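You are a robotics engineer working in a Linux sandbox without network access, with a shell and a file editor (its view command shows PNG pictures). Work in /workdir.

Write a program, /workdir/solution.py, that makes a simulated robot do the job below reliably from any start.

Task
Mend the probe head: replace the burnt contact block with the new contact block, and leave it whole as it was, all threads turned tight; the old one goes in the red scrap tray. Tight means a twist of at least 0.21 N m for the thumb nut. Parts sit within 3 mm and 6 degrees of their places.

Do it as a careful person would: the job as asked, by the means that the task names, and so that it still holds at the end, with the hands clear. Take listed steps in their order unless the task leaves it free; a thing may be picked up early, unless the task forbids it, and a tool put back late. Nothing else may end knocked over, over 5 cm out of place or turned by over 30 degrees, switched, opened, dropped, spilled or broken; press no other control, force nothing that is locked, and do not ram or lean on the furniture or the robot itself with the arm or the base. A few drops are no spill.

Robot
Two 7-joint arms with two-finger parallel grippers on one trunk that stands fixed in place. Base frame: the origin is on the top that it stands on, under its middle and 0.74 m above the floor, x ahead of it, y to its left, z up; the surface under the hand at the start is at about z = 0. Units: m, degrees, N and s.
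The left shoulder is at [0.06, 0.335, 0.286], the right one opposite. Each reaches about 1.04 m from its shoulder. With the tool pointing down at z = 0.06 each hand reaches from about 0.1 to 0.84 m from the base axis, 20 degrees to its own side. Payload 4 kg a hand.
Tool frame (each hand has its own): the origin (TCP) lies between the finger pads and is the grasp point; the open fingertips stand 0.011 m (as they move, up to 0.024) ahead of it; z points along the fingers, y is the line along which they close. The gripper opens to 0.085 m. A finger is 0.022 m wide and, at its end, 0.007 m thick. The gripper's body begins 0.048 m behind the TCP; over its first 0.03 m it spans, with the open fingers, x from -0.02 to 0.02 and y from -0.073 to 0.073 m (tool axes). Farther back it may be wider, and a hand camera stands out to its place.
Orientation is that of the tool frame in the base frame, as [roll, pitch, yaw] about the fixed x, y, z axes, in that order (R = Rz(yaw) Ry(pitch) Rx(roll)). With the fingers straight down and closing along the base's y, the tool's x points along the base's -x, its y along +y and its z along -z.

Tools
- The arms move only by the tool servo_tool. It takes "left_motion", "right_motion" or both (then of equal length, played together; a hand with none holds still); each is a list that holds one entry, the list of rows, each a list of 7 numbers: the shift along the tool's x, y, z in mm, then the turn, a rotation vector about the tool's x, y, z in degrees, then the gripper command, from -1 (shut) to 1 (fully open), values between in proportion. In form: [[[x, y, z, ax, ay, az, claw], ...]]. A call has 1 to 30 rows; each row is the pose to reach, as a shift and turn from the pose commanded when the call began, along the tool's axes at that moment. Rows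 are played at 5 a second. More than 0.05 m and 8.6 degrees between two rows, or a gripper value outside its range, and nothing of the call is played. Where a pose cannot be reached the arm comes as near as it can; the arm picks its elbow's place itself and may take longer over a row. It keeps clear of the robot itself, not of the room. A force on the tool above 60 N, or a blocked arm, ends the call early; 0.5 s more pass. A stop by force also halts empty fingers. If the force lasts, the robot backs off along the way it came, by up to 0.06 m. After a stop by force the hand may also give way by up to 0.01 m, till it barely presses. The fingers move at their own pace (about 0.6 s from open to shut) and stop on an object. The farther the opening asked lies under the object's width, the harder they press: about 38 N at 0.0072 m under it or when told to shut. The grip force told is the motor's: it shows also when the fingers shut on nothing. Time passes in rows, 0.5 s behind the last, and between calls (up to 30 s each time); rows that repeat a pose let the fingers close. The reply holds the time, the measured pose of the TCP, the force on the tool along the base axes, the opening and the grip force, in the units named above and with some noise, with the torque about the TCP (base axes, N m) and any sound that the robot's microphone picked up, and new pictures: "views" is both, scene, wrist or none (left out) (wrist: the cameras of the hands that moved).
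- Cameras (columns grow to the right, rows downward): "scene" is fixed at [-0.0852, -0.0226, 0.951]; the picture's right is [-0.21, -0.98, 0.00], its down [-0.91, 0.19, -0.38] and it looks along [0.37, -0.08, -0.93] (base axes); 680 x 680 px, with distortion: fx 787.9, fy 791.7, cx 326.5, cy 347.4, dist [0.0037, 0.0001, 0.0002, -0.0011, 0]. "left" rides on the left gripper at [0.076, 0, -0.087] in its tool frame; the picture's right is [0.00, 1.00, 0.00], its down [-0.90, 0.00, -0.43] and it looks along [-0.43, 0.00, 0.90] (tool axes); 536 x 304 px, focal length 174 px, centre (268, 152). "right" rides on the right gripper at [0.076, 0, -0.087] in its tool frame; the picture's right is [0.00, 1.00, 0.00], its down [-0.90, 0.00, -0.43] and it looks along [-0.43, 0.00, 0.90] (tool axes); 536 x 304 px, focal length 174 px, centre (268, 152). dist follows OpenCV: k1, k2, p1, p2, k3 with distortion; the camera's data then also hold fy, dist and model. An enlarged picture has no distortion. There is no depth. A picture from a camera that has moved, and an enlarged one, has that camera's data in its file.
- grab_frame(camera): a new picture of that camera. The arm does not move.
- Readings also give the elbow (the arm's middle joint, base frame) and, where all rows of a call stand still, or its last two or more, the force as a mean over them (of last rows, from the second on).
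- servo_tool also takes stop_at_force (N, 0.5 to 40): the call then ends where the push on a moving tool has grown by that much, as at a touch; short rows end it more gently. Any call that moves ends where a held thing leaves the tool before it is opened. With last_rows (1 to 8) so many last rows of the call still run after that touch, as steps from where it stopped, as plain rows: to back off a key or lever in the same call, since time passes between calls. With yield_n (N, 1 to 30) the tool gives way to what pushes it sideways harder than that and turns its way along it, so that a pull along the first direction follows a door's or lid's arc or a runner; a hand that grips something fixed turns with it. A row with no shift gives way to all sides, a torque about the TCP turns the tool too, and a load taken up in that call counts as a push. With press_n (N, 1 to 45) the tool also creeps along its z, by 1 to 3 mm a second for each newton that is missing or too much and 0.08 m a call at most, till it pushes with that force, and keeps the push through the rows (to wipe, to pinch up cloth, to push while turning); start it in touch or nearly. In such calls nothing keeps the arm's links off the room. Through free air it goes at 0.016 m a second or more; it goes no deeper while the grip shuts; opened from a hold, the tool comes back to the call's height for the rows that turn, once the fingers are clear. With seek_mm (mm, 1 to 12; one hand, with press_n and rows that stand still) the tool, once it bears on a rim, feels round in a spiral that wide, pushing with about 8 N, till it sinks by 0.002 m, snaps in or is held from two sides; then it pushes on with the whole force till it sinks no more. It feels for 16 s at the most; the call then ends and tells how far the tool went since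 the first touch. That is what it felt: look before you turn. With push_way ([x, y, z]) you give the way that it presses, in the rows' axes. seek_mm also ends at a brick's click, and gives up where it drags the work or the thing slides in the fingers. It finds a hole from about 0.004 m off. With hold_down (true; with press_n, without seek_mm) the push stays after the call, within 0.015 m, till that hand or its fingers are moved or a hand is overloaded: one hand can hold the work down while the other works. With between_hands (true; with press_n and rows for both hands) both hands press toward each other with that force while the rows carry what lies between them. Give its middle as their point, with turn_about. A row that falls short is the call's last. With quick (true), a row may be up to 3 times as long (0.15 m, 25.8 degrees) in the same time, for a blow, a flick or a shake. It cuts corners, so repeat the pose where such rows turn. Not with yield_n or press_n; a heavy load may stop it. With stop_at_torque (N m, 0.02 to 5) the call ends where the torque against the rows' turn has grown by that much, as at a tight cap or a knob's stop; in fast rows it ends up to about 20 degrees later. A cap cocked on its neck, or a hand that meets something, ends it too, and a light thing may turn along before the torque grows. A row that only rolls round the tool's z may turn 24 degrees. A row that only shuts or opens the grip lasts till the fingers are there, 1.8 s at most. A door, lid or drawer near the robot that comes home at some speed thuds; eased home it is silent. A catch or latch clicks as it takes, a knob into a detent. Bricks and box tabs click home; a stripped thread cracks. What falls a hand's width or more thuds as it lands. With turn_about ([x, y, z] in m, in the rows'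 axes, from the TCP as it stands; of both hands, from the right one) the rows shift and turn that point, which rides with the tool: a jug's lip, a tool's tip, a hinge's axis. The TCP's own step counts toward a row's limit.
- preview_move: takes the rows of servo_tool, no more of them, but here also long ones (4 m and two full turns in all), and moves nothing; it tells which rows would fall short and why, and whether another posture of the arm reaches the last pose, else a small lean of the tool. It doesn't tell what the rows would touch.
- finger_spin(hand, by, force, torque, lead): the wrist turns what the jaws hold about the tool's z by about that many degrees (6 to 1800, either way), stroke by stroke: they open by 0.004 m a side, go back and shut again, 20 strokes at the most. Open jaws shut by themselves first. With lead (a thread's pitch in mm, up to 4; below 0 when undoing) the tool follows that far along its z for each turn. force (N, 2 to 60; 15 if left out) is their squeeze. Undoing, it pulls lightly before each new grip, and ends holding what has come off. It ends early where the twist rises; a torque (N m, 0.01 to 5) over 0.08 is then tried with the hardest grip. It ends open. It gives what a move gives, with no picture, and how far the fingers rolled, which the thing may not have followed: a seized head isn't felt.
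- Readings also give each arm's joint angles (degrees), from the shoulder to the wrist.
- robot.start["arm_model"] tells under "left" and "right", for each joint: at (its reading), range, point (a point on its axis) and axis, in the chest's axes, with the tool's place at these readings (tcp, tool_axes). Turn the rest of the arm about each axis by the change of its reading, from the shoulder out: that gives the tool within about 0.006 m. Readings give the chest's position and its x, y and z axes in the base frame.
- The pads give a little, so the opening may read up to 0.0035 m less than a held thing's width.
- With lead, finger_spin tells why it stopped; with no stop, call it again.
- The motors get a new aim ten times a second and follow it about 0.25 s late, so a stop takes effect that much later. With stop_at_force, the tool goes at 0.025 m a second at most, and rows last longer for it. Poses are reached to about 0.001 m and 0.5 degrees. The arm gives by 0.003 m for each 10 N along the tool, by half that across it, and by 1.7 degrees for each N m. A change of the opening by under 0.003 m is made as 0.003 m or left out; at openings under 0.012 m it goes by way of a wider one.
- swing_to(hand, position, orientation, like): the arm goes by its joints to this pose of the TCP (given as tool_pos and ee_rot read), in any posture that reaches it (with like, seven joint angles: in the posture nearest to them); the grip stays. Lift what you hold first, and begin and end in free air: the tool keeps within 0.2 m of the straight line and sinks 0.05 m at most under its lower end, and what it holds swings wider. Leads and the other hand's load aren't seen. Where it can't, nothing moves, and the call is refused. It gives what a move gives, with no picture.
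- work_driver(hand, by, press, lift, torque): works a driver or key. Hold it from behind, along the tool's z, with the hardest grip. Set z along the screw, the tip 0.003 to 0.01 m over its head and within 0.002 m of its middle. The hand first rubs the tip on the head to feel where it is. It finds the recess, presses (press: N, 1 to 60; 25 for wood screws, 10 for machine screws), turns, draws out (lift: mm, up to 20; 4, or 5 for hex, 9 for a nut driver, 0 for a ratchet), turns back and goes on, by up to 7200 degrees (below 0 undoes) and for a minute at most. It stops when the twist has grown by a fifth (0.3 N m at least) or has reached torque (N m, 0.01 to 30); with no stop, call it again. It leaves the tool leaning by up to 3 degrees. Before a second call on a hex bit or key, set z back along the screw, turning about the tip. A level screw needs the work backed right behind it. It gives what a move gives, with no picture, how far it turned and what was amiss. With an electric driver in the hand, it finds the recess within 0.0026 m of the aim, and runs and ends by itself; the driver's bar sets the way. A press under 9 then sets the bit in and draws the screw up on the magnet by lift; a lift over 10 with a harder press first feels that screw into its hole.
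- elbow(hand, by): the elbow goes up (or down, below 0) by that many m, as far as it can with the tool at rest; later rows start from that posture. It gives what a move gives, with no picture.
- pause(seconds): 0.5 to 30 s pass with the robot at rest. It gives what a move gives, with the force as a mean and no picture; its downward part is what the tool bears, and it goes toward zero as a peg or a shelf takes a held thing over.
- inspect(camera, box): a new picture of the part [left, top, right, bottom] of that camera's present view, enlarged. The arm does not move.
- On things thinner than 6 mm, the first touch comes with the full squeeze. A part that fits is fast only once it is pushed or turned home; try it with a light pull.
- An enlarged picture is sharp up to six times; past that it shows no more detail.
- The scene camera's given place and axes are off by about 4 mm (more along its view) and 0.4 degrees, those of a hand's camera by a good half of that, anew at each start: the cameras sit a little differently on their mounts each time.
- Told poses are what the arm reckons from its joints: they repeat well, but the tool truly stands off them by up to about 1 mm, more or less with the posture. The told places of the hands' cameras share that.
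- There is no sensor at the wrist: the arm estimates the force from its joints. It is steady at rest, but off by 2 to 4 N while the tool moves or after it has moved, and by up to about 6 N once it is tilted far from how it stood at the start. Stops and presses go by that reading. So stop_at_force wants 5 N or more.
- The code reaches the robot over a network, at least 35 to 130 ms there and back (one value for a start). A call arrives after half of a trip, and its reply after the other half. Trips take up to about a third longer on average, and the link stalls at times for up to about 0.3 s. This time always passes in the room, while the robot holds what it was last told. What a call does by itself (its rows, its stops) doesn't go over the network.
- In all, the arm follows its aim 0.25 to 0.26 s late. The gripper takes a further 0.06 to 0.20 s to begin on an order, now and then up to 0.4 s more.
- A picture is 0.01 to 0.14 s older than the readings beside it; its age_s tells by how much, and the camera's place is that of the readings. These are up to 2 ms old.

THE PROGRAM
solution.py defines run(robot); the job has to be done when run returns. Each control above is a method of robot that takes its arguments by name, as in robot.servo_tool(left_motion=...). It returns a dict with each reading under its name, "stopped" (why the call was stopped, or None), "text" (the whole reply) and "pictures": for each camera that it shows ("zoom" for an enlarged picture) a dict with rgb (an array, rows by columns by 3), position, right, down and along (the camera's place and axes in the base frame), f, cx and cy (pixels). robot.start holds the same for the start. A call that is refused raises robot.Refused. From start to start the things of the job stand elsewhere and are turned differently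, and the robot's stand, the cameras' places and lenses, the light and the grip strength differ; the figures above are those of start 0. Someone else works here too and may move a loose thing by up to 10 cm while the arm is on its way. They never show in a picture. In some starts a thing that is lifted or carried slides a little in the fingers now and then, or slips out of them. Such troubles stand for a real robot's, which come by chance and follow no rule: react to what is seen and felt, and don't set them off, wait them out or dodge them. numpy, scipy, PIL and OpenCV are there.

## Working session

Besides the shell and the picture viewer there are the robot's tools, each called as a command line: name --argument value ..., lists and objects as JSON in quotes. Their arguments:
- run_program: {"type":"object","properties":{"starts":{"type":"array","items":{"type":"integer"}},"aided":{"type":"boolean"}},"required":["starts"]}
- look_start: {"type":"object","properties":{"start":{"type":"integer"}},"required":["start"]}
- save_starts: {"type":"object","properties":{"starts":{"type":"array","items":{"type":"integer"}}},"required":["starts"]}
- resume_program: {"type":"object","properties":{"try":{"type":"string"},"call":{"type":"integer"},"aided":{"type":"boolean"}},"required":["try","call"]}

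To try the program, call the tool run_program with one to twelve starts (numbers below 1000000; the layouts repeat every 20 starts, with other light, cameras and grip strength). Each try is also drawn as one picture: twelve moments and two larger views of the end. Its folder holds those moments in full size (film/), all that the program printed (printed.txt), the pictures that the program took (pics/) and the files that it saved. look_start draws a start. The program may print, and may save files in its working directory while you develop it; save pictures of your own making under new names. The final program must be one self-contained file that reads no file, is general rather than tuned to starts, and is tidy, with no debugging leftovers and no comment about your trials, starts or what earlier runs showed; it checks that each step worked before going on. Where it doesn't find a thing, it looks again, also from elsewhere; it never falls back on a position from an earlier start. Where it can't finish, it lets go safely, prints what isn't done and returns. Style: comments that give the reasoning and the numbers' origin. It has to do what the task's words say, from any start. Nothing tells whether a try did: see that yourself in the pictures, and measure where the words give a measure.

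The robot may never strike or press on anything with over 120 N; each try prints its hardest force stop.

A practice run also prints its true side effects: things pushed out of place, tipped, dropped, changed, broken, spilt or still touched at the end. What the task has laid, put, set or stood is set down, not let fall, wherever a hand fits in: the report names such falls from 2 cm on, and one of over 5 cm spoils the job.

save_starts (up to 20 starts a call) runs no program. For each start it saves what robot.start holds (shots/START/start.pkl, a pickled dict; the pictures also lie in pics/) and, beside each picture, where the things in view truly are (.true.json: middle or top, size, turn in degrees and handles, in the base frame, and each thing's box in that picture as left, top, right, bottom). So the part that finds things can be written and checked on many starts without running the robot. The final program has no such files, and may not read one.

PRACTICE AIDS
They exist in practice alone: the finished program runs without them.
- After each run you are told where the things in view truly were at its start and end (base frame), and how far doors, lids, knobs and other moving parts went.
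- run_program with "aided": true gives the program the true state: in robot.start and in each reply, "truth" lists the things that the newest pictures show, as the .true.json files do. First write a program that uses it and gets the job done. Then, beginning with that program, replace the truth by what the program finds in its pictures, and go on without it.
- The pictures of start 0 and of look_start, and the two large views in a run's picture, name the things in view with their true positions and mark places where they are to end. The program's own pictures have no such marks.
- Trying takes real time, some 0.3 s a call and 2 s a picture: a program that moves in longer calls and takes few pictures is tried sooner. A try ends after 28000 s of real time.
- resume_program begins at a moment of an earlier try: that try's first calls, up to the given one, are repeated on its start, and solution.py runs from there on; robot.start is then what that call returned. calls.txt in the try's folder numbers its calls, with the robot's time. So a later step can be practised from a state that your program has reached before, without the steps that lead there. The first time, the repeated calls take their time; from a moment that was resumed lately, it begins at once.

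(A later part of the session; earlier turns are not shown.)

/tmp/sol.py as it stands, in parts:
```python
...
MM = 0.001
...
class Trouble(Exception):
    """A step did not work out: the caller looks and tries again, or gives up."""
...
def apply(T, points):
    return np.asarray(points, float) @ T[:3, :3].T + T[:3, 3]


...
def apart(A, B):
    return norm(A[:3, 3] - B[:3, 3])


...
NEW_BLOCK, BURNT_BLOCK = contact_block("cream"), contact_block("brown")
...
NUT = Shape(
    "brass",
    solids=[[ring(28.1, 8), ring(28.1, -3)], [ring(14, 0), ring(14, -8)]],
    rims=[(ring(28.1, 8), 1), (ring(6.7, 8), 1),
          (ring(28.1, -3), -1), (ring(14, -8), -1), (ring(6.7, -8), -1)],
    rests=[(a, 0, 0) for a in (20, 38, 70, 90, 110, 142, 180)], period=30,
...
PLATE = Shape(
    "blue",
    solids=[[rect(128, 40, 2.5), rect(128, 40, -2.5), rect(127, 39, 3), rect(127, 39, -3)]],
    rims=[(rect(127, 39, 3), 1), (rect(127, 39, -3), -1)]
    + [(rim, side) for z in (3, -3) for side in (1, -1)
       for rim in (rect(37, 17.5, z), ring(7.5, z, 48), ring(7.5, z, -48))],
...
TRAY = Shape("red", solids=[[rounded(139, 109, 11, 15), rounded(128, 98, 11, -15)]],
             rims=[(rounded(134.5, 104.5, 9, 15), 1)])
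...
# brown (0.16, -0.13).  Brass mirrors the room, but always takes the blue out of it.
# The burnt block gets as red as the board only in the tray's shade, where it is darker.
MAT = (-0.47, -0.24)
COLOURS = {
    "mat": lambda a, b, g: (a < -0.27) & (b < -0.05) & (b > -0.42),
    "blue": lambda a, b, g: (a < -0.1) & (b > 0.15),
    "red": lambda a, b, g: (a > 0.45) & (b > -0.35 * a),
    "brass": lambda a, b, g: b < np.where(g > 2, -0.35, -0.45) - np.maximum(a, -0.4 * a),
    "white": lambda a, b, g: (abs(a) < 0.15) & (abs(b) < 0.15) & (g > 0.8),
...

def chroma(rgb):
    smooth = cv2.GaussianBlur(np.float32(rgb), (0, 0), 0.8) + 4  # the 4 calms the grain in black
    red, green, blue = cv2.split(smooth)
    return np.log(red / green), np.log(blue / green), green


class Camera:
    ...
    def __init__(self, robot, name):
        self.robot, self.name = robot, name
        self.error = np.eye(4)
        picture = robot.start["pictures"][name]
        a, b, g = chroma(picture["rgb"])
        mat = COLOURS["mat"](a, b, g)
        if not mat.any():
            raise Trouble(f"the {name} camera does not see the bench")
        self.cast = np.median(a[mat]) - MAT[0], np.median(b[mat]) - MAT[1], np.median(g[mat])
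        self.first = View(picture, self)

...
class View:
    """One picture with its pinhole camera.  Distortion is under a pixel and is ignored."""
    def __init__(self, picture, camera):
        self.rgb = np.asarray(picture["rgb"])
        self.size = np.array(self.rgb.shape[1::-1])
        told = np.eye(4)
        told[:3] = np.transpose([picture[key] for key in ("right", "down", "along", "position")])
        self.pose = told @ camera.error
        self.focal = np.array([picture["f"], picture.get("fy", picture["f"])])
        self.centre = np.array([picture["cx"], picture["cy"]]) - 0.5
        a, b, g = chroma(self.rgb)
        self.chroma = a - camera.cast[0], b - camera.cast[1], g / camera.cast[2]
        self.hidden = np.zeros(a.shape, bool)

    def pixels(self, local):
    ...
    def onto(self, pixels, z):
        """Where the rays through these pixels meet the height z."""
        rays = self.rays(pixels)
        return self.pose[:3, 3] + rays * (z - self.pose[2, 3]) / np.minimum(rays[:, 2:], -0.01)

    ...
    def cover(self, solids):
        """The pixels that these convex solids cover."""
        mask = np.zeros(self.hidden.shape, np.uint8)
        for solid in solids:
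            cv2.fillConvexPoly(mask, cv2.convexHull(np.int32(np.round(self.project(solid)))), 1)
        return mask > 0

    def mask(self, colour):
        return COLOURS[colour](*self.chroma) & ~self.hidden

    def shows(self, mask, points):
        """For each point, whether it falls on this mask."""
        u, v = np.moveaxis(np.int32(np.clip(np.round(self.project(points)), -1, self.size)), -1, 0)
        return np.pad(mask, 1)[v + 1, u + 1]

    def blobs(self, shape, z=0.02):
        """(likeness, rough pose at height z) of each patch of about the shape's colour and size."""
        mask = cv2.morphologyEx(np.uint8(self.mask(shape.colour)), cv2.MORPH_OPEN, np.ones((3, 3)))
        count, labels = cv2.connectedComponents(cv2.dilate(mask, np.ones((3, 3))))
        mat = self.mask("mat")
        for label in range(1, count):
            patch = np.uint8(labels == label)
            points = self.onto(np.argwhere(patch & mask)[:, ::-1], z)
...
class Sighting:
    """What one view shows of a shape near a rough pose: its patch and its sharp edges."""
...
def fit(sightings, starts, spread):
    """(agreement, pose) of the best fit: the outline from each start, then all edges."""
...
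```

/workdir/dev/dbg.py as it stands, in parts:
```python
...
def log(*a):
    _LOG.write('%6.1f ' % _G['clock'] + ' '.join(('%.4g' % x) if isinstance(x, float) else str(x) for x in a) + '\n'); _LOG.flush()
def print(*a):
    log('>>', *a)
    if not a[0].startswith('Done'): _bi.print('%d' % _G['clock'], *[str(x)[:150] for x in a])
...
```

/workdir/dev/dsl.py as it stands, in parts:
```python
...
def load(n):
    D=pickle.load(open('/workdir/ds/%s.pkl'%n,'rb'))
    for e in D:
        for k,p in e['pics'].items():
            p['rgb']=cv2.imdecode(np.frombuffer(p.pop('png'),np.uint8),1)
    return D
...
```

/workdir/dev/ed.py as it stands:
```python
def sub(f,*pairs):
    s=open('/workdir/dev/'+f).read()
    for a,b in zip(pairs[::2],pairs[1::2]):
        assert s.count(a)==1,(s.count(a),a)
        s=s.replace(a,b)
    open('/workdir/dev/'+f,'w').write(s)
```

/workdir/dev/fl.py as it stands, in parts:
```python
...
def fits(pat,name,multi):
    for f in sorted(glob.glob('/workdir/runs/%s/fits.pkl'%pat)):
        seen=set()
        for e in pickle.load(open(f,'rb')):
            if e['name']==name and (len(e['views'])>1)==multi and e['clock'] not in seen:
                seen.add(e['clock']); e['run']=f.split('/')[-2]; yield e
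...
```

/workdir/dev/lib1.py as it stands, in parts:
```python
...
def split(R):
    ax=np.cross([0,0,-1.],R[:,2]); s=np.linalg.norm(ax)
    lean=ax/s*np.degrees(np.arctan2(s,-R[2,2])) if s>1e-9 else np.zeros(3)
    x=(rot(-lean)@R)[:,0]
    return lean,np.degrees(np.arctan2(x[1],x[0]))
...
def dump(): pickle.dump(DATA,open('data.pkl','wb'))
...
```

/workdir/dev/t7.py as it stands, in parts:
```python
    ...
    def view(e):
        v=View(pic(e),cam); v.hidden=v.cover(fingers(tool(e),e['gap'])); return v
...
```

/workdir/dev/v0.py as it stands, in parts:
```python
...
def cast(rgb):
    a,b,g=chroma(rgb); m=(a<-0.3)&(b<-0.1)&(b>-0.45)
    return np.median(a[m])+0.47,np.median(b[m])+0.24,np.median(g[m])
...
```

```bash
cd /workdir/dev && cat > t27.py <<'E'
import sys; sys.path.insert(0,'/tmp')
from sol import *
np.set_printoptions(precision=2,suppress=True,linewidth=200)
D='/workdir/runs/039_start211/pics/'
def at(f,pts):
    rgb=cv2.imread(D+f)[...,::-1]; a,b,g=chroma(rgb); s=rgb.shape[1]/330
    for n,(u,v) in pts.items():
        u,v=int(u*s),int(v*s); sl=np.s_[v-3:v+4,u-3:u+4]
        print(f,n,np.array([a[sl].mean(),b[sl].mean(),g[sl].mean()]),np.array([a[sl].mean()+.31,b[sl].mean()-.22,g[sl].mean()/99]),np.array([a[sl].std(),b[sl].std()]))
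at('509_zoom.png',dict(mat=(60,60),cream=(195,140),side=(172,95),flange=(152,120)))
at('544_zoom.png',dict(mat=(60,60),cream=(185,145),flange=(158,110)))
at('400_zoom.png',dict(mat=(290,120),brown=(175,130),brown2=(175,90),steel=(215,35),orange=(260,50)))
at('608_right.png',dict(mat=(150,60),white=(270,50)))
at('558_zoom.png',dict(mat=(300,150),steel=(140,60),orange=(280,90)))
E
python t27.py
```

```text
509_zoom.png mat [-0.82 -0.02 75.81] [-0.51 -0.24  0.77] [0.02 0.01]
509_zoom.png cream [ -0.27   0.04 174.88] [ 0.04 -0.18  1.77] [0.01 0.01]
509_zoom.png side [-0.32 -0.06 75.22] [-0.01 -0.28  0.76] [0.01 0.01]
509_zoom.png flange [ -0.28   0.02 120.6 ] [ 0.03 -0.2   1.22] [0.01 0.01]
544_zoom.png mat [-0.81 -0.02 82.92] [-0.5  -0.24  0.84] [0.02 0.01]
544_zoom.png cream [ -0.26  -0.   166.86] [ 0.05 -0.22  1.69] [0.01 0.01]
544_zoom.png flange [-0.26 -0.01 92.14] [ 0.05 -0.23  0.93] [0.01 0.01]
400_zoom.png mat [ -0.8   -0.03 101.8 ] [-0.49 -0.25  1.03] [0.02 0.01]
400_zoom.png brown [-0.17  0.1  56.59] [ 0.14 -0.12  0.57] [0.01 0.02]
400_zoom.png brown2 [-0.16  0.05 42.23] [ 0.15 -0.17  0.43] [0.02 0.02]
400_zoom.png steel [ -0.3    0.17 192.43] [ 0.01 -0.05  1.94] [0. 0.]
400_zoom.png orange [ -0.29   0.17 177.33] [ 0.02 -0.05  1.79] [0.01 0.  ]
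608_right.png mat [-0.74  0.01 80.44] [-0.43 -0.21  0.81] [0.02 0.01]
608_right.png white [ -0.31   0.2  208.4 ] [-0.   -0.02  2.11] [0.01 0.  ]
558_zoom.png mat [-0.81 -0.02 97.75] [-0.5  -0.24  0.99] [0.02 0.01]
558_zoom.png steel [ -0.29   0.06 243.37] [ 0.02 -0.16  2.46] [0. 0.]
558_zoom.png orange [  0.11  -0.1  115.33] [ 0.42 -0.32  1.16] [0.01 0.01]
```

```bash
cd /workdir/dev && cat > e1.py <<'E'
from ed import sub
sub('p1.py','''def chroma(rgb):
    smooth = cv2.GaussianBlur(np.float32(rgb), (0, 0), 0.8) + 4  # the 4 calms the grain in black
    red, green, blue = cv2.split(smooth)
    return np.log(red / green), np.log(blue / green), green
''','''def chroma(rgb, gains=1):
    """a, b and g of each pixel, with the camera's gains for red, green and blue taken out."""
    smooth = cv2.GaussianBlur(np.float32(rgb), (0, 0), 0.8) + 4  # the 4 calms the grain in black
    true = smooth / np.float32(gains)
    # A channel at its limit counts as the brightest of the three, so that glare stays white.
    red, green, blue = cv2.split(np.where(smooth > 254, true.max(2, keepdims=True), true))
    return np.log(red / green), np.log(blue / green), green
''','''        mat = COLOURS["mat"](a, b, g)
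        if not mat.any():
            raise Trouble(f"the {name} camera does not see the bench")
        self.cast = np.median(a[mat]) - MAT[0], np.median(b[mat]) - MAT[1], np.median(g[mat])
''','''        mat = a + b < sum(MAT) / 2  # a warm or cold cast shifts a and b in opposite ways
        if not mat.any():
            raise Trouble(f"the {name} camera does not see the bench")
        a, b, g = np.median([a[mat], b[mat], g[mat]], axis=1)
        self.gains = g * np.exp([a - MAT[0], 0, b - MAT[1]])
''','''        a, b, g = chroma(self.rgb)
        self.chroma = a - camera.cast[0], b - camera.cast[1], g / camera.cast[2]
        self.hidden = np.zeros(a.shape, bool)
''','''        self.chroma = chroma(self.rgb, camera.gains)
        self.hidden = np.zeros(self.rgb.shape[:2], bool)
''')
sub('dbg.py','camera.cast','camera.gains')
E
python e1.py && cat p1.py p2.py > /tmp/sol.py && grep -n "cast" p1.py p2.py; df -h /workdir | tail -1; du -sh ../shots/500
```

```text
p1.py:255:    """A camera's colour cast, read off the green mat, and the error of its told place."""
p1.py:262:        mat = a + b < sum(MAT) / 2  # a warm or cold cast shifts a and b in opposite ways
/dev/vda        252G  8.1G   74G  10% /
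3.5M	../shots/500
```

save_starts --starts '[600,601,602,603,604,605,606,607,608,609,610,611,612,613,614,615,616,617,618,619]'

```text
shots/600: start.pkl, pics/000_scene.true.json, pics/000_right.true.json, pics/000_left.true.json
shots/601: start.pkl, pics/000_scene.true.json, pics/000_right.true.json, pics/000_left.true.json
shots/602: start.pkl, pics/000_scene.true.json, pics/000_right.true.json, pics/000_left.true.json
shots/603: start.pkl, pics/000_scene.true.json, pics/000_right.true.json, pics/000_left.true.json
shots/604: start.pkl, pics/000_scene.true.json, pics/000_right.true.json, pics/000_left.true.json
shots/605: start.pkl, pics/000_scene.true.json, pics/000_right.true.json, pics/000_left.true.json
shots/606: start.pkl, pics/000_scene.true.json, pics/000_right.true.json, pics/000_left.true.json
shots/607: start.pkl, pics/000_scene.true.json, pics/000_right.true.json, pics/000_left.true.json
shots/608: start.pkl, pics/000_scene.true.json, pics/000_right.true.json, pics/000_left.true.json
shots/609: start.pkl, pics/000_scene.true.json, pics/000_right.true.json, pics/000_left.true.json
shots/610: start.pkl, pics/000_scene.true.json, pics/000_right.true.json, pics/000_left.true.json
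shots/611: start.pkl, pics/000_scene.true.json, pics/000_right.true.json, pics/000_left.true.json
shots/612: start.pkl, pics/000_scene.true.json, pics/000_right.true.json, pics/000_left.true.json
shots/613: start.pkl, pics/000_scene.true.json, pics/000_right.true.json, pics/000_left.true.json
shots/614: start.pkl, pics/000_scene.true.json, pics/000_right.true.json, pics/000_left.true.json
shots/615: start.pkl, pics/000_scene.true.json, pics/000_right.true.json, pics/000_left.true.json
shots/616: start.pkl, pics/000_scene.true.json, pics/000_right.true.json, pics/000_left.true.json
shots/617: start.pkl, pics/000_scene.true.json, pics/000_right.true.json, pics/000_left.true.json
shots/618: start.pkl, pics/000_scene.true.json, pics/000_right.true.json, pics/000_left.true.json
shots/619: start.pkl, pics/000_scene.true.json, pics/000_right.true.json, pics/000_left.true.json
```

save_starts --starts '[620,621,622,623,624,625,626,627,628,629,630,631,632,633,634,635,636,637,638,639]'

```text
shots/620: start.pkl, pics/000_scene.true.json, pics/000_right.true.json, pics/000_left.true.json
shots/621: start.pkl, pics/000_scene.true.json, pics/000_right.true.json, pics/000_left.true.json
shots/622: start.pkl, pics/000_scene.true.json, pics/000_right.true.json, pics/000_left.true.json
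shots/623: start.pkl, pics/000_scene.true.json, pics/000_right.true.json, pics/000_left.true.json
shots/624: start.pkl, pics/000_scene.true.json, pics/000_right.true.json, pics/000_left.true.json
shots/625: start.pkl, pics/000_scene.true.json, pics/000_right.true.json, pics/000_left.true.json
shots/626: start.pkl, pics/000_scene.true.json, pics/000_right.true.json, pics/000_left.true.json
shots/627: start.pkl, pics/000_scene.true.json, pics/000_right.true.json, pics/000_left.true.json
shots/628: start.pkl, pics/000_scene.true.json, pics/000_right.true.json, pics/000_left.true.json
shots/629: start.pkl, pics/000_scene.true.json, pics/000_right.true.json, pics/000_left.true.json
shots/630: start.pkl, pics/000_scene.true.json, pics/000_right.true.json, pics/000_left.true.json
shots/631: start.pkl, pics/000_scene.true.json, pics/000_right.true.json, pics/000_left.true.json
shots/632: start.pkl, pics/000_scene.true.json, pics/000_right.true.json, pics/000_left.true.json
shots/633: start.pkl, pics/000_scene.true.json, pics/000_right.true.json, pics/000_left.true.json
shots/634: start.pkl, pics/000_scene.true.json, pics/000_right.true.json, pics/000_left.true.json
shots/635: start.pkl, pics/000_scene.true.json, pics/000_right.true.json, pics/000_left.true.json
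shots/636: start.pkl, pics/000_scene.true.json, pics/000_right.true.json, pics/000_left.true.json
shots/637: start.pkl, pics/000_scene.true.json, pics/000_right.true.json, pics/000_left.true.json
shots/638: start.pkl, pics/000_scene.true.json, pics/000_right.true.json, pics/000_left.true.json
shots/639: start.pkl, pics/000_scene.true.json, pics/000_right.true.json, pics/000_left.true.json
```

save_starts --starts '[640,641,642,643,644,645,646,647,648,649,650,651,652,653,654,655,656,657,658,659]'

```text
shots/640: start.pkl, pics/000_scene.true.json, pics/000_right.true.json, pics/000_left.true.json
shots/641: start.pkl, pics/000_scene.true.json, pics/000_right.true.json, pics/000_left.true.json
shots/642: start.pkl, pics/000_scene.true.json, pics/000_right.true.json, pics/000_left.true.json
shots/643: start.pkl, pics/000_scene.true.json, pics/000_right.true.json, pics/000_left.true.json
shots/644: start.pkl, pics/000_scene.true.json, pics/000_right.true.json, pics/000_left.true.json
shots/645: start.pkl, pics/000_scene.true.json, pics/000_right.true.json, pics/000_left.true.json
shots/646: start.pkl, pics/000_scene.true.json, pics/000_right.true.json, pics/000_left.true.json
shots/647: start.pkl, pics/000_scene.true.json, pics/000_right.true.json, pics/000_left.true.json
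shots/648: start.pkl, pics/000_scene.true.json, pics/000_right.true.json, pics/000_left.true.json
shots/649: start.pkl, pics/000_scene.true.json, pics/000_right.true.json, pics/000_left.true.json
shots/650: start.pkl, pics/000_scene.true.json, pics/000_right.true.json, pics/000_left.true.json
shots/651: start.pkl, pics/000_scene.true.json, pics/000_right.true.json, pics/000_left.true.json
shots/652: start.pkl, pics/000_scene.true.json, pics/000_right.true.json, pics/000_left.true.json
shots/653: start.pkl, pics/000_scene.true.json, pics/000_right.true.json, pics/000_left.true.json
shots/654: start.pkl, pics/000_scene.true.json, pics/000_right.true.json, pics/000_left.true.json
shots/655: start.pkl, pics/000_scene.true.json, pics/000_right.true.json, pics/000_left.true.json
shots/656: start.pkl, pics/000_scene.true.json, pics/000_right.true.json, pics/000_left.true.json
shots/657: start.pkl, pics/000_scene.true.json, pics/000_right.true.json, pics/000_left.true.json
shots/658: start.pkl, pics/000_scene.true.json, pics/000_right.true.json, pics/000_left.true.json
shots/659: start.pkl, pics/000_scene.true.json, pics/000_right.true.json, pics/000_left.true.json
```

save_starts --starts '[660,661,662,663,664,665,666,667,668,669,670,671,672,673,674,675,676,677,678,679]'

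```text
shots/660: start.pkl, pics/000_scene.true.json, pics/000_right.true.json, pics/000_left.true.json
shots/661: start.pkl, pics/000_scene.true.json, pics/000_right.true.json, pics/000_left.true.json
shots/662: start.pkl, pics/000_scene.true.json, pics/000_right.true.json, pics/000_left.true.json
shots/663: start.pkl, pics/000_scene.true.json, pics/000_right.true.json, pics/000_left.true.json
shots/664: start.pkl, pics/000_scene.true.json, pics/000_right.true.json, pics/000_left.true.json
shots/665: start.pkl, pics/000_scene.true.json, pics/000_right.true.json, pics/000_left.true.json
shots/666: start.pkl, pics/000_scene.true.json, pics/000_right.true.json, pics/000_left.true.json
shots/667: start.pkl, pics/000_scene.true.json, pics/000_right.true.json, pics/000_left.true.json
shots/668: start.pkl, pics/000_scene.true.json, pics/000_right.true.json, pics/000_left.true.json
shots/669: start.pkl, pics/000_scene.true.json, pics/000_right.true.json, pics/000_left.true.json
shots/670: start.pkl, pics/000_scene.true.json, pics/000_right.true.json, pics/000_left.true.json
shots/671: start.pkl, pics/000_scene.true.json, pics/000_right.true.json, pics/000_left.true.json
shots/672: start.pkl, pics/000_scene.true.json, pics/000_right.true.json, pics/000_left.true.json
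shots/673: start.pkl, pics/000_scene.true.json, pics/000_right.true.json, pics/000_left.true.json
shots/674: start.pkl, pics/000_scene.true.json, pics/000_right.true.json, pics/000_left.true.json
shots/675: start.pkl, pics/000_scene.true.json, pics/000_right.true.json, pics/000_left.true.json
shots/676: start.pkl, pics/000_scene.true.json, pics/000_right.true.json, pics/000_left.true.json
shots/677: start.pkl, pics/000_scene.true.json, pics/000_right.true.json, pics/000_left.true.json
shots/678: start.pkl, pics/000_scene.true.json, pics/000_right.true.json, pics/000_left.true.json
shots/679: start.pkl, pics/000_scene.true.json, pics/000_right.true.json, pics/000_left.true.json
```

save_starts --starts '[680,681,682,683,684,685,686,687,688,689,690,691,692,693,694,695,696,697,698,699]'

```text
shots/680: start.pkl, pics/000_scene.true.json, pics/000_right.true.json, pics/000_left.true.json
shots/681: start.pkl, pics/000_scene.true.json, pics/000_right.true.json, pics/000_left.true.json
shots/682: start.pkl, pics/000_scene.true.json, pics/000_right.true.json, pics/000_left.true.json
shots/683: start.pkl, pics/000_scene.true.json, pics/000_right.true.json, pics/000_left.true.json
shots/684: start.pkl, pics/000_scene.true.json, pics/000_right.true.json, pics/000_left.true.json
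shots/685: start.pkl, pics/000_scene.true.json, pics/000_right.true.json, pics/000_left.true.json
shots/686: start.pkl, pics/000_scene.true.json, pics/000_right.true.json, pics/000_left.true.json
shots/687: start.pkl, pics/000_scene.true.json, pics/000_right.true.json, pics/000_left.true.json
shots/688: start.pkl, pics/000_scene.true.json, pics/000_right.true.json, pics/000_left.true.json
shots/689: start.pkl, pics/000_scene.true.json, pics/000_right.true.json, pics/000_left.true.json
shots/690: start.pkl, pics/000_scene.true.json, pics/000_right.true.json, pics/000_left.true.json
shots/691: start.pkl, pics/000_scene.true.json, pics/000_right.true.json, pics/000_left.true.json
shots/692: start.pkl, pics/000_scene.true.json, pics/000_right.true.json, pics/000_left.true.json
shots/693: start.pkl, pics/000_scene.true.json, pics/000_right.true.json, pics/000_left.true.json
shots/694: start.pkl, pics/000_scene.true.json, pics/000_right.true.json, pics/000_left.true.json
shots/695: start.pkl, pics/000_scene.true.json, pics/000_right.true.json, pics/000_left.true.json
shots/696: start.pkl, pics/000_scene.true.json, pics/000_right.true.json, pics/000_left.true.json
shots/697: start.pkl, pics/000_scene.true.json, pics/000_right.true.json, pics/000_left.true.json
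shots/698: start.pkl, pics/000_scene.true.json, pics/000_right.true.json, pics/000_left.true.json
shots/699: start.pkl, pics/000_scene.true.json, pics/000_right.true.json, pics/000_left.true.json
```

save_starts --starts '[700,701,702,703,704,705,706,707,708,709,710,711,712,713,714,715,716,717,718,211]'

```text
shots/700: start.pkl, pics/000_scene.true.json, pics/000_right.true.json, pics/000_left.true.json
shots/701: start.pkl, pics/000_scene.true.json, pics/000_right.true.json, pics/000_left.true.json
shots/702: start.pkl, pics/000_scene.true.json, pics/000_right.true.json, pics/000_left.true.json
shots/703: start.pkl, pics/000_scene.true.json, pics/000_right.true.json, pics/000_left.true.json
shots/704: start.pkl, pics/000_scene.true.json, pics/000_right.true.json, pics/000_left.true.json
shots/705: start.pkl, pics/000_scene.true.json, pics/000_right.true.json, pics/000_left.true.json
shots/706: start.pkl, pics/000_scene.true.json, pics/000_right.true.json, pics/000_left.true.json
shots/707: start.pkl, pics/000_scene.true.json, pics/000_right.true.json, pics/000_left.true.json
shots/708: start.pkl, pics/000_scene.true.json, pics/000_right.true.json, pics/000_left.true.json
shots/709: start.pkl, pics/000_scene.true.json, pics/000_right.true.json, pics/000_left.true.json
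shots/710: start.pkl, pics/000_scene.true.json, pics/000_right.true.json, pics/000_left.true.json
shots/711: start.pkl, pics/000_scene.true.json, pics/000_right.true.json, pics/000_left.true.json
shots/712: start.pkl, pics/000_scene.true.json, pics/000_right.true.json, pics/000_left.true.json
shots/713: start.pkl, pics/000_scene.true.json, pics/000_right.true.json, pics/000_left.true.json
shots/714: start.pkl, pics/000_scene.true.json, pics/000_right.true.json, pics/000_left.true.json
shots/715: start.pkl, pics/000_scene.true.json, pics/000_right.true.json, pics/000_left.true.json
shots/716: start.pkl, pics/000_scene.true.json, pics/000_right.true.json, pics/000_left.true.json
shots/717: start.pkl, pics/000_scene.true.json, pics/000_right.true.json, pics/000_left.true.json
shots/718: start.pkl, pics/000_scene.true.json, pics/000_right.true.json, pics/000_left.true.json
shots/211: start.pkl, pics/000_scene.true.json, pics/000_right.true.json, pics/000_left.true.json
```

```bash
cd /workdir/dev && cat > t26.py <<'E'
import sys; sys.path.insert(0,'/tmp')
from sol import *; import glob,re
np.set_printoptions(precision=2,suppress=True,linewidth=200)
F={}
for f in glob.glob('/workdir/runs/*/pics/000_*.png')+glob.glob('/workdir/shots/*/pics/000_*.png'):
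    m=re.search(r'(?:start|shots/)(\d+)',f)
    if m: F.setdefault((int(m[1]),f.split('_')[-1][:-4]),f)
R=[]
for k,f in sorted(F.items()):
    rgb=cv2.imread(f)[...,::-1]; a,b,g=chroma(rgb)
    m=a+b<sum(MAT)/2; c=np.median(a[m])-MAT[0],np.median(b[m])-MAT[1]
    r=np.float32(rgb); grain=np.median(abs(r-cv2.GaussianBlur(r,(0,0),1.5))[m])
    y=r.mean(2); s1=np.hypot(*np.gradient(cv2.GaussianBlur(y,(0,0),0.6))); s2=np.hypot(*np.gradient(cv2.GaussianBlur(y,(0,0),2.5))); e=s2>np.percentile(s2,99.5)
    R.append((k,np.r_[c,sum(c),np.median(g[m]),m.mean(),grain,s1[e].mean()/s2[e].mean()]))
A=np.array([r for _,r in R]); print(len(A)); print(A.mean(0),A.std(0),A.min(0),A.max(0),sep='\n')
for k,r in R:
    if (abs(r-A.mean(0))/A.std(0)).max()>3: print(k,r)
E
python t26.py
```

```text
801
[ 0.01  0.01  0.02 92.29  0.38  0.95  2.28]
[ 0.04  0.04  0.03 12.4   0.08  0.34  0.19]
[-0.3  -0.11 -0.08 63.95  0.13  0.46  1.76]
[  0.16   0.22   0.14 137.43   0.61   1.81   3.07]
(8, 'left') [  0.06  -0.02   0.04 137.     0.39   1.03   2.12]
(87, 'left') [  0.04   0.03   0.07 119.1    0.32   0.76   2.93]
(95, 'left') [ 0.06  0.    0.06 82.    0.24  1.47  2.93]
(101, 'left') [ 0.03  0.03  0.05 87.94  0.32  0.57  3.  ]
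(102, 'right') [ 0.11 -0.11 -0.01 93.7   0.41  0.74  2.52]
(106, 'scene') [-0.01  0.05  0.04 88.22  0.13  0.96  2.25]
(207, 'scene') [ 0.16 -0.08  0.07 86.46  0.38  1.16  2.22]
(211, 'right') [-0.3   0.22 -0.07 98.    0.48  1.69  2.3 ]
(506, 'right') [ 0.15 -0.06  0.09 87.95  0.32  0.66  1.9 ]
(511, 'left') [  0.02  -0.     0.01 136.57   0.39   1.81   2.26]
(616, 'right') [ -0.01   0.04   0.03 137.43   0.43   0.98   2.36]
(625, 'right') [-0.18  0.1  -0.08 92.98  0.39  0.74  2.39]
(651, 'left') [ 0.04 -0.    0.04 74.79  0.32  1.65  3.07]
(653, 'left') [-0.13  0.08 -0.05 74.89  0.42  1.17  2.16]
(679, 'scene') [  0.03   0.03   0.06 132.21   0.29   1.31   2.37]
(682, 'left') [  0.     0.01   0.02 103.01   0.25   1.33   2.97]
(688, 'right') [  0.04   0.1    0.14 134.32   0.37   0.76   2.  ]
(697, 'right') [  0.03   0.02   0.05 136.71   0.34   1.25   2.72]
(709, 'left') [ -0.19   0.12  -0.07 103.32   0.28   1.09   2.43]
```

```bash
cd /workdir/dev && nproc && ls ../runs/*/fits.pkl | wc -l && cat > t28.py <<'E'
import sys,os; sys.path.insert(0,'/tmp'); os.environ['OMP_NUM_THREADS']='1'; os.environ['OPENBLAS_NUM_THREADS']='1'
import sol; from sol import *; import glob,pickle,types
from multiprocessing import Pool
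cv2.setNumThreads(1)
np.set_printoptions(precision=2,suppress=True,linewidth=200)
SH={'thumb nut':NUT,'clamp plate':PLATE,'new contact block':NEW_BLOCK,'burnt contact block':BURNT_BLOCK,'red scrap tray':TRAY}
new=sol.chroma
def old(rgb,gains=1):
    r,g,b=cv2.split((cv2.GaussianBlur(np.float32(rgb),(0,0),0.8)+4)/np.float32(gains)); return np.log(r/g),np.log(b/g),g
CASES=[None,(-0.25,0.18,125),(0.16,-0.09,125)]
def mk(e,case):
    c=e['cast']; g0=c[2]*np.exp([c[0],0,c[1]]); g1=g0 if case is None else max(case[2],c[2])*np.exp([case[0],0,case[1]])
    S=[]
    for v in e['views']:
        rgb=cv2.imdecode(np.frombuffer(v['png'],np.uint8),1)
        if case: rgb=np.uint8(np.where(rgb>=253,255,np.clip((rgb+4.0)*g1/g0-4,0,255)))
        P=v['pose']; V=View(dict(rgb=rgb,right=P[:3,0],down=P[:3,1],along=P[:3,2],position=P[:3,3],f=v['focal'][0],fy=v['focal'][1],cx=v['centre'][0]+.5,cy=v['centre'][1]+.5),types.SimpleNamespace(error=np.eye(4),gains=g1))
        V.hidden=np.unpackbits(v['hidden'])[:V.hidden.size].reshape(V.hidden.shape)>0
        S.append(Sighting(V,SH[e['name']],v['rough'],v['slack']))
    return S
def one(f):
    out=[]
    for i,e in enumerate(pickle.load(open(f,'rb'))):
        if e['q']<0.65 or 'cast' not in e: continue
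        row=[]
        for case in CASES:
            for fn in (old,new):
                sol.chroma=fn; q,T=fit(mk(e,case),[e['T']],(5,5,5,1,1,10)); row+=[q,apart(T,e['T'])/MM]
        out.append((f,i,e['name'],e['q'],row))
    return out
if __name__=='__main__':
    F=sorted(glob.glob('/workdir/runs/*/fits.pkl'))[-int(sys.argv[1]):]
    R=sum(Pool(4).map(one,F),[]); pickle.dump(R,open('/tmp/t28.pkl','wb'))
    for n in SH:
        A=np.array([r[4] for r in R if r[2]==n]); print(n,len(A),'mean q',A[:,::2].mean(0),'q<.6',(A[:,::2]<.6).sum(0),'d>1',(A[:,1::2]>1).sum(0))
    for r in R:
        if min(r[4][2::4])<0.6: print(r[0][14:-9],r[1],r[2],'%.2f'%r[3],np.array(r[4][::2]))
E
timeout 570 python t28.py 30
```

```text
2
81
thumb nut 326 mean q [0.83 0.83 0.8  0.81 0.81 0.81] q<.6 [0 0 6 1 1 1] d>1 [1 1 5 4 3 3]
clamp plate 218 mean q [0.78 0.78 0.68 0.68 0.78 0.78] q<.6 [ 0  0 22 22  0  0] d>1 [ 9  9 40 40 20 20]
new contact block 121 mean q [0.82 0.82 0.68 0.66 0.62 0.7 ] q<.6 [ 0  0 35 29 37 16] d>1 [ 2  2 11 16 17 11]
burnt contact block 62 mean q [0.83 0.83 0.84 0.84 0.83 0.83] q<.6 [1 1 0 0 1 1] d>1 [5 5 5 5 3 3]
red scrap tray 30 mean q [0.75 0.75 0.74 0.74 0.73 0.73] q<.6 [0 0 0 0 0 0] d>1 [0 0 0 0 7 7]
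023_start46 2 new contact block 0.86 [0.86 0.86 0.73 0.59 0.54 0.72]
023_start46 12 new contact block 0.87 [0.88 0.88 0.62 0.57 0.53 0.72]
023_start51 14 burnt contact block 0.65 [0.58 0.58 0.62 0.62 0.59 0.59]
023_start67 2 new contact block 0.87 [0.88 0.88 0.54 0.42 0.4  0.46]
023_start67 12 clamp plate 0.70 [0.7  0.7  0.56 0.56 0.7  0.7 ]
023_start67 19 new contact block 0.87 [0.88 0.88 0.55 0.46 0.4  0.48]
023_start67 24 clamp plate 0.85 [0.86 0.86 0.   0.   0.7  0.7 ]
023_start72 22 new contact block 0.86 [0.87 0.87 0.69 0.53 0.52 0.65]
023_start72 27 clamp plate 0.80 [0.83 0.83 0.   0.   0.79 0.79]
023_start72 30 clamp plate 0.76 [0.76 0.76 0.56 0.56 0.74 0.74]
023_start74 2 new contact block 0.88 [0.88 0.88 0.62 0.3  0.45 0.55]
023_start74 14 new contact block 0.89 [0.89 0.89 0.52 0.25 0.45 0.39]
023_start74 15 new contact block 0.88 [0.88 0.88 0.34 0.22 0.   0.25]
023_start74 16 new contact block 0.88 [0.89 0.89 0.56 0.49 0.29 0.53]
023_start75 15 new contact block 0.87 [0.88 0.88 0.84 0.55 0.48 0.68]
023_start78 2 new contact block 0.90 [0.9  0.9  0.77 0.55 0.29 0.68]
023_start78 13 new contact block 0.90 [0.9  0.9  0.85 0.58 0.52 0.74]
023_start79 2 new contact block 0.88 [0.89 0.89 0.51 0.42 0.38 0.43]
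023_start79 8 thumb nut 0.74 [0.76 0.78 0.52 0.56 0.55 0.55]
023_start79 17 new contact block 0.89 [0.89 0.89 0.52 0.5  0.51 0.5 ]
023_start79 21 new contact block 0.87 [0.87 0.87 0.67 0.55 0.5  0.65]
023_start79 29 clamp plate 0.90 [0.9  0.9  0.   0.   0.82 0.82]
023_start81 10 clamp plate 0.77 [0.78 0.78 0.54 0.54 0.76 0.76]
023_start81 12 clamp plate 0.87 [0.87 0.87 0.51 0.51 0.85 0.84]
023_start81 25 clamp plate 0.88 [0.91 0.91 0.52 0.52 0.91 0.91]
023_start81 28 clamp plate 0.71 [0.7  0.7  0.52 0.52 0.7  0.7 ]
032_start46 2 new contact block 0.87 [0.87 0.87 0.6  0.51 0.42 0.63]
032_start73 23 new contact block 0.89 [0.89 0.89 0.86 0.54 0.5  0.68]
032_start73 24 new contact block 0.87 [0.87 0.87 0.86 0.56 0.42 0.73]
032_start79 2 new contact block 0.88 [0.88 0.88 0.59 0.55 0.   0.28]
032_start79 11 clamp plate 0.90 [0.89 0.89 0.   0.   0.82 0.82]
032_start79 15 new contact block 0.88 [0.88 0.88 0.55 0.5  0.55 0.59]
032_start79 16 new contact block 0.88 [0.87 0.87 0.5  0.5  0.45 0.66]
032_start79 17 new contact block 0.87 [0.87 0.87 0.59 0.48 0.43 0.54]
032_start79 57 clamp plate 0.73 [0.73 0.73 0.59 0.59 0.73 0.73]
032_start81 10 clamp plate 0.78 [0.77 0.77 0.49 0.49 0.76 0.76]
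032_start81 12 clamp plate 0.85 [0.87 0.87 0.45 0.45 0.7  0.68]
032_start81 24 new contact block 0.73 [0.73 0.73 0.74 0.29 0.25 0.48]
032_start81 45 clamp plate 0.83 [0.83 0.83 0.55 0.55 0.82 0.82]
032_start81 64 clamp plate 0.72 [0.72 0.72 0.5  0.5  0.7  0.71]
032_start82 2 new contact block 0.88 [0.88 0.88 0.36 0.43 0.4  0.33]
032_start82 7 clamp plate 0.76 [0.76 0.76 0.38 0.38 0.75 0.75]
032_start82 13 new contact block 0.86 [0.86 0.86 0.61 0.48 0.46 0.54]
032_start82 15 new contact block 0.85 [0.87 0.87 0.66 0.58 0.37 0.64]
032_start82 35 clamp plate 0.83 [0.86 0.86 0.54 0.54 0.86 0.86]
032_start82 36 clamp plate 0.91 [0.91 0.91 0.   0.   0.73 0.73]
032_start82 55 clamp plate 0.75 [0.76 0.76 0.59 0.59 0.76 0.76]
032_start84 10 clamp plate 0.93 [0.94 0.94 0.   0.   0.93 0.93]
032_start85 2 new contact block 0.87 [0.87 0.87 0.64 0.5  0.52 0.57]
032_start85 13 new contact block 0.88 [0.88 0.88 0.58 0.5  0.5  0.56]
032_start85 14 new contact block 0.88 [0.89 0.89 0.7  0.55 0.5  0.69]
032_start85 34 clamp plate 0.89 [0.89 0.89 0.   0.   0.87 0.87]
032_start85 53 clamp plate 0.71 [0.73 0.73 0.52 0.52 0.73 0.73]
```

```bash
cd /workdir/dev && cat > t29.py <<'E'
from t28 import *
R=[]
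for f in sorted(glob.glob('/workdir/runs/*/fits.pkl')):
    for i,e in enumerate(pickle.load(open(f,'rb'))):
        if e['name'] not in('new contact block','clamp plate') or 'cast' not in e or e['q']<0.3: continue
        for s in mk(e,None):
            m=s.view.cover([apply(e['T'],x) for x in s.shape.solids])&~s.view.hidden
            if m.sum()<100: continue
            p=s.view.rgb[m]
            R.append((e['name'],(p.max(1)>249).mean(),f[14:-9],i,e['q'],s.patch[m].mean(),np.percentile(p,80,axis=0),np.array(e['cast'])))
for n in('new contact block','clamp plate'):
    seen=set()
    for r in sorted((r for r in R if r[0]==n),key=lambda r:-r[6].max()-100*r[1]):
        if r[2] in seen: continue
        seen.add(r[2])
        if len(seen)<=12: print(n[:5],'clip %.2f'%r[1],r[2],r[3],'q %.2f cov %.2f'%r[4:6],r[6],r[7])
ims=[]
for f,i in(('023_start74',2),('023_start74',15),('032_start79',2),('032_start82',13),('032_start81',24),('032_start84',10)):
    e=pickle.load(open(f'/workdir/runs/{f}/fits.pkl','rb'))[i]; print(f,np.array(e['cast'])); row=[]
    for case in(None,(0,0,125),(-0.25,0.18,0),(0.16,-0.09,0)):
        s=mk(e,case)[0]; im=s.view.rgb.copy(); cv2.drawContours(im,cv2.findContours(np.uint8(s.patch),cv2.RETR_LIST,1)[0],-1,(255,0,255),2); row.append(cv2.resize(im,(350,198),interpolation=cv2.INTER_AREA))
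    ims.append(np.hstack(row))
cv2.imwrite('/tmp/a.png',np.vstack(ims)[...,::-1])
E
timeout 570 python t29.py
```

```text
new c clip 0.55 019_start8 41 q 0.79 cov 0.97 [255. 253. 209.] [  0.06  -0.02 137.16]
new c clip 0.52 032_start87 33 q 0.73 cov 0.68 [255. 255. 241.] [  0.01   0.04 109.48]
new c clip 0.39 032_start84 15 q 0.87 cov 0.95 [254. 248. 222.] [  0.02   0.03 107.11]
new c clip 0.29 022_start65 13 q 0.86 cov 0.99 [253. 232. 195.] [ 0.07 -0.02 83.47]
new c clip 0.24 022_start69 13 q 0.86 cov 0.97 [253. 244. 215.] [ 0.01  0.06 93.22]
new c clip 0.23 021_start55 13 q 0.87 cov 0.98 [251. 233. 191.] [ 0.07 -0.04 91.05]
new c clip 0.21 019_start17 62 q 0.44 cov 0.85 [248. 250. 228.] [ -0.04   0.09 107.96]
new c clip 0.20 021_start43 2 q 0.87 cov 0.99 [250. 228. 183.] [ 0.07 -0.06 78.73]
new c clip 0.18 019_start7 55 q 0.68 cov 0.98 [248. 228. 182.] [ 0.06 -0.06 97.77]
new c clip 0.16 022_start63 16 q 0.87 cov 0.98 [248. 240. 221.] [ 0.01  0.06 90.79]
new c clip 0.10 023_start67 2 q 0.87 cov 0.99 [241. 230. 193.] [ 0.03 -0.01 87.78]
new c clip 0.09 023_start75 14 q 0.88 cov 0.97 [241. 234. 202.] [-0.    0.01 96.25]
clamp clip 0.34 022_start69 9 q 0.85 cov 0.97 [157. 188. 254.] [ 0.01  0.06 93.22]
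clamp clip 0.32 032_start87 35 q 0.90 cov 0.99 [161. 191. 253.] [  0.01   0.04 109.48]
clamp clip 0.17 032_start81 12 q 0.85 cov 0.99 [169. 202. 248.] [ -0.06   0.01 104.1 ]
clamp clip 0.15 023_start81 12 q 0.87 cov 0.98 [148. 184. 246.] [ -0.06   0.01 104.1 ]
clamp clip 0.10 019_start8 25 q 0.84 cov 0.98 [159. 192. 248.] [  0.06  -0.02 137.16]
clamp clip 0.02 019_start7 56 q 0.82 cov 0.99 [189. 207. 243.] [ 0.06 -0.06 97.77]
clamp clip 0.03 032_start84 10 q 0.93 cov 0.99 [158. 185. 242.] [  0.02   0.03 107.11]
clamp clip 0.02 020_start29 8 q 0.91 cov 0.98 [157. 181. 242.] [ 0.01  0.07 97.13]
clamp clip 0.01 019_start6 55 q 0.85 cov 0.98 [143. 183. 240.] [-0.06  0.03 90.82]
clamp clip 0.00 022_start63 10 q 0.91 cov 0.99 [141. 172. 237.] [ 0.01  0.06 90.79]
clamp clip 0.01 019_start13 55 q 0.83 cov 0.99 [142. 173. 236.] [ 0.02  0.03 94.81]
clamp clip 0.00 023_start67 24 q 0.85 cov 0.99 [149. 177. 231.] [ 0.03 -0.01 87.78]
023_start74 [-0.03  0.03 74.25]
023_start74 [-0.03  0.03 74.25]
032_start79 [-0.05  0.   75.56]
032_start82 [ 0.    0.03 71.55]
032_start81 [ -0.06   0.01 104.1 ]
032_start84 [  0.02   0.03 107.11]
```

View /tmp/a.png

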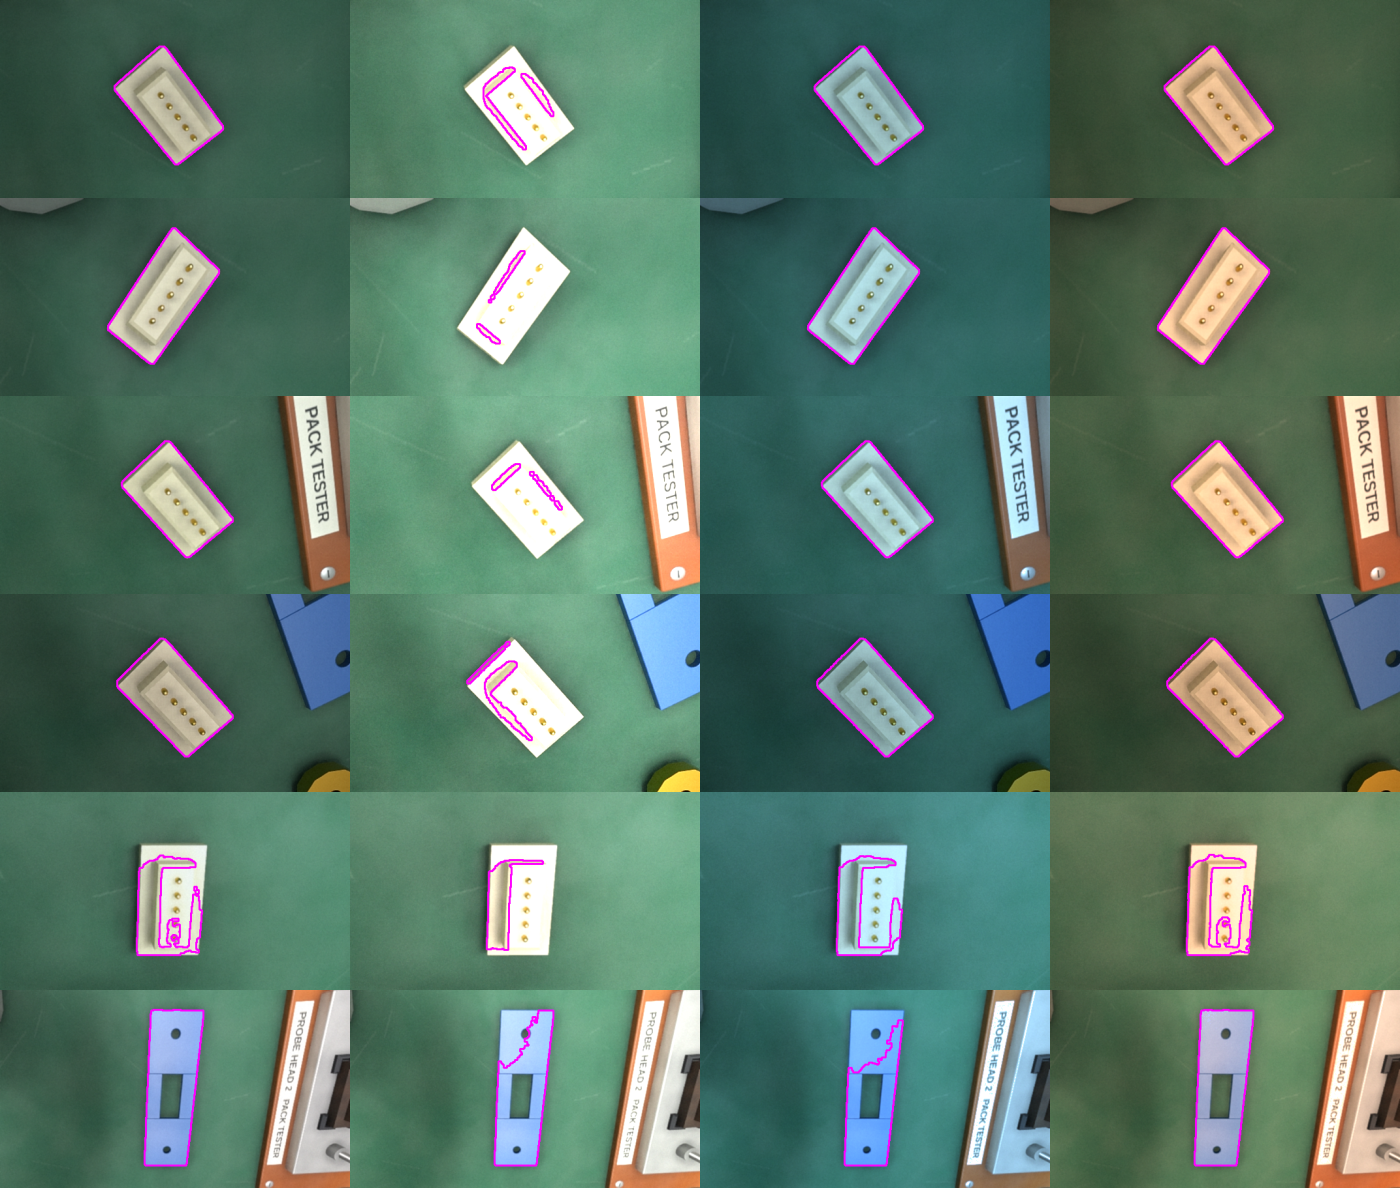

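```bash
cd /workdir/dev && cat > e2.py <<'E'
from ed import sub
sub('p1.py','''    "blue": lambda a, b, g: (a < -0.1) & (b > 0.15),
''','''    "blue": lambda a, b, g: (a < -0.1) & (b > np.where(g > 1.6, 0.02, 0.15)),
''','''# The burnt block gets as red as the board only in the tray's shade, where it is darker.
''','''# Glare makes brass and blue paler.  The burnt block gets as red as the board only in
# the tray's shade, where it is darker.
''','''    def mask(self, colour):
        return COLOURS[colour](*self.chroma) & ~self.hidden
''','''    def mask(self, colour):
        mask = COLOURS[colour](*self.chroma)
        return (self.with_sheen(mask) if colour == "cream" else mask) & ~self.hidden

    def with_sheen(self, cream):
        """Sheen turns cream white: a partly cream patch that is no larger than a block is one."""
        labels, _ = ndimage.label(cream | COLOURS["white"](*self.chroma))
        for label, (rows, columns) in enumerate(ndimage.find_objects(labels), 1):
            patch = labels[rows, columns] == label
            if patch.sum() > 100 and cream[rows, columns][patch].mean() > 0.05:
                pixels = np.argwhere(patch)[:, ::-1] + (columns.start, rows.start)
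                _, radius = cv2.minEnclosingCircle(np.float32(self.onto(pixels, 0.02)[:, :2]))
                cream[rows, columns] |= patch & (radius < 1.2 * NEW_BLOCK.radius)
        return cream
''')
E
python e2.py && cat p1.py p2.py > /tmp/sol.py && cat p1_v4.py p2_v4.py > /tmp/sol4.py && cat > t30.py <<'E'
from t28 import *
ws=View.with_sheen; bl=COLOURS['blue']
def setv(v):
    sol.chroma=new if v else old; View.with_sheen=ws if v else (lambda s,c:c); COLOURS['blue']=bl if v else (lambda a,b,g:(a<-0.1)&(b>0.15))
def one(f):
    out=[]
    for i,e in enumerate(pickle.load(open(f,'rb'))):
        if e['q']<0.55 or 'cast' not in e or e['name'] not in('new contact block','clamp plate'): continue
        row=[]; c=e['cast']
        for case in (None,(c[0],c[1],c[2]*1.25),(-.25,.18,0)):
            for v in (0,1):
                setv(v); q,T=fit(mk(e,case),[e['T']],(5,5,5,1,1,10)); row+=[q,apart(T,e['T'])/MM]
        out.append((f,i,e['name'],e['q'],row,len(e['views']),e['T'][2,3]))
    return out
if __name__=='__main__':
    F=sorted(glob.glob('/workdir/runs/*/fits.pkl'))
    R=sum(Pool(2).map(one,F),[])
    for n in('new contact block','clamp plate'):
        A=np.array([r[4] for r in R if r[2]==n]); print(n,len(A),'mean q',A[:,::2].mean(0),'q<.6',(A[:,::2]<.6).sum(0),'d>1',(A[:,1::2]>1).sum(0))
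    for r in R:
        if abs(r[4][2]-r[4][0])>0.025 or (min(r[4][2::4])<0.56 and r[4][0]>.6): print(r[0][14:-9],r[1],r[2][:5],r[5],'z%.3f'%r[6],np.array(r[4][::2]))
E
timeout 570 python t30.py
```

```text
new contact block 619 mean q [0.73 0.72 0.69 0.72 0.71 0.71] q<.6 [151 155 180 154 169 168] d>1 [ 91  95 122 114 101 106]
clamp plate 646 mean q [0.77 0.77 0.76 0.76 0.76 0.76] q<.6 [75 75 83 78 81 79] d>1 [119 120 116 118 171 169]
019_start13 48 new c 1 z0.054 [0.65 0.56 0.65 0.57 0.64 0.57]
019_start15 58 clamp 2 z0.039 [0.72 0.76 0.74 0.75 0.78 0.77]
019_start17 61 new c 2 z-0.002 [0.61 0.59 0.51 0.59 0.57 0.58]
019_start2 69 clamp 2 z0.040 [0.69 0.75 0.75 0.72 0.71 0.7 ]
019_start4 58 clamp 2 z0.039 [0.76 0.72 0.72 0.74 0.73 0.71]
019_start7 55 new c 2 z0.021 [0.68 0.68 0.55 0.55 0.6  0.6 ]
019_start8 6 new c 2 z0.018 [0.8  0.8  0.41 0.79 0.43 0.48]
019_start8 7 new c 2 z0.002 [0.6  0.59 0.28 0.59 0.34 0.41]
019_start8 11 new c 2 z-0.004 [0.7  0.7  0.28 0.69 0.34 0.4 ]
019_start8 41 new c 2 z0.018 [0.8  0.81 0.36 0.82 0.42 0.49]
019_start8 42 new c 2 z-0.000 [0.62 0.62 0.28 0.61 0.37 0.36]
019_start8 46 new c 2 z-0.003 [0.75 0.75 0.27 0.75 0.37 0.38]
019_start8 50 new c 2 z0.025 [0.61 0.61 0.51 0.51 0.53 0.57]
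019_start8 54 new c 2 z0.022 [0.71 0.71 0.54 0.54 0.55 0.61]
020_start18 14 new c 1 z0.055 [0.63 0.63 0.63 0.63 0.51 0.51]
020_start19 14 new c 1 z0.055 [0.64 0.64 0.64 0.64 0.51 0.51]
021_start40 17 new c 1 z0.054 [0.59 0.41 0.45 0.4  0.5  0.4 ]
022_start40 22 new c 1 z0.054 [0.61 0.42 0.58 0.41 0.48 0.4 ]
032_start46 45 clamp 1 z0.073 [0.59 0.53 0.58 0.58 0.55 0.55]
032_start81 24 new c 2 z0.018 [0.73 0.88 0.32 0.82 0.85 0.87]
032_start84 17 new c 2 z0.029 [0.57 0.59 0.31 0.58 0.61 0.57]
```

```bash
cd /workdir/dev && cat > t31.py <<'E'
from t30 import *
ims=[]
for f,i in(('019_start13',48),('021_start40',17),('022_start40',22),('032_start46',45),('020_start18',14),('019_start7',55)):
    e=pickle.load(open(f'/workdir/runs/{f}/fits.pkl','rb'))[i]; row=[]
    for v in(0,1):
        setv(v); s=mk(e,None)[0]; im=s.view.rgb.copy(); cv2.drawContours(im,cv2.findContours(np.uint8(s.patch),cv2.RETR_LIST,1)[0],-1,(255,0,255),2); ims.append(cv2.resize(im,(350,198),interpolation=cv2.INTER_AREA))
cv2.imwrite('/tmp/a.png',np.vstack([np.hstack(ims[k:k+4]) for k in(0,4,8)])[...,::-1])
E
python t31.py
```

```text
(no output)
```

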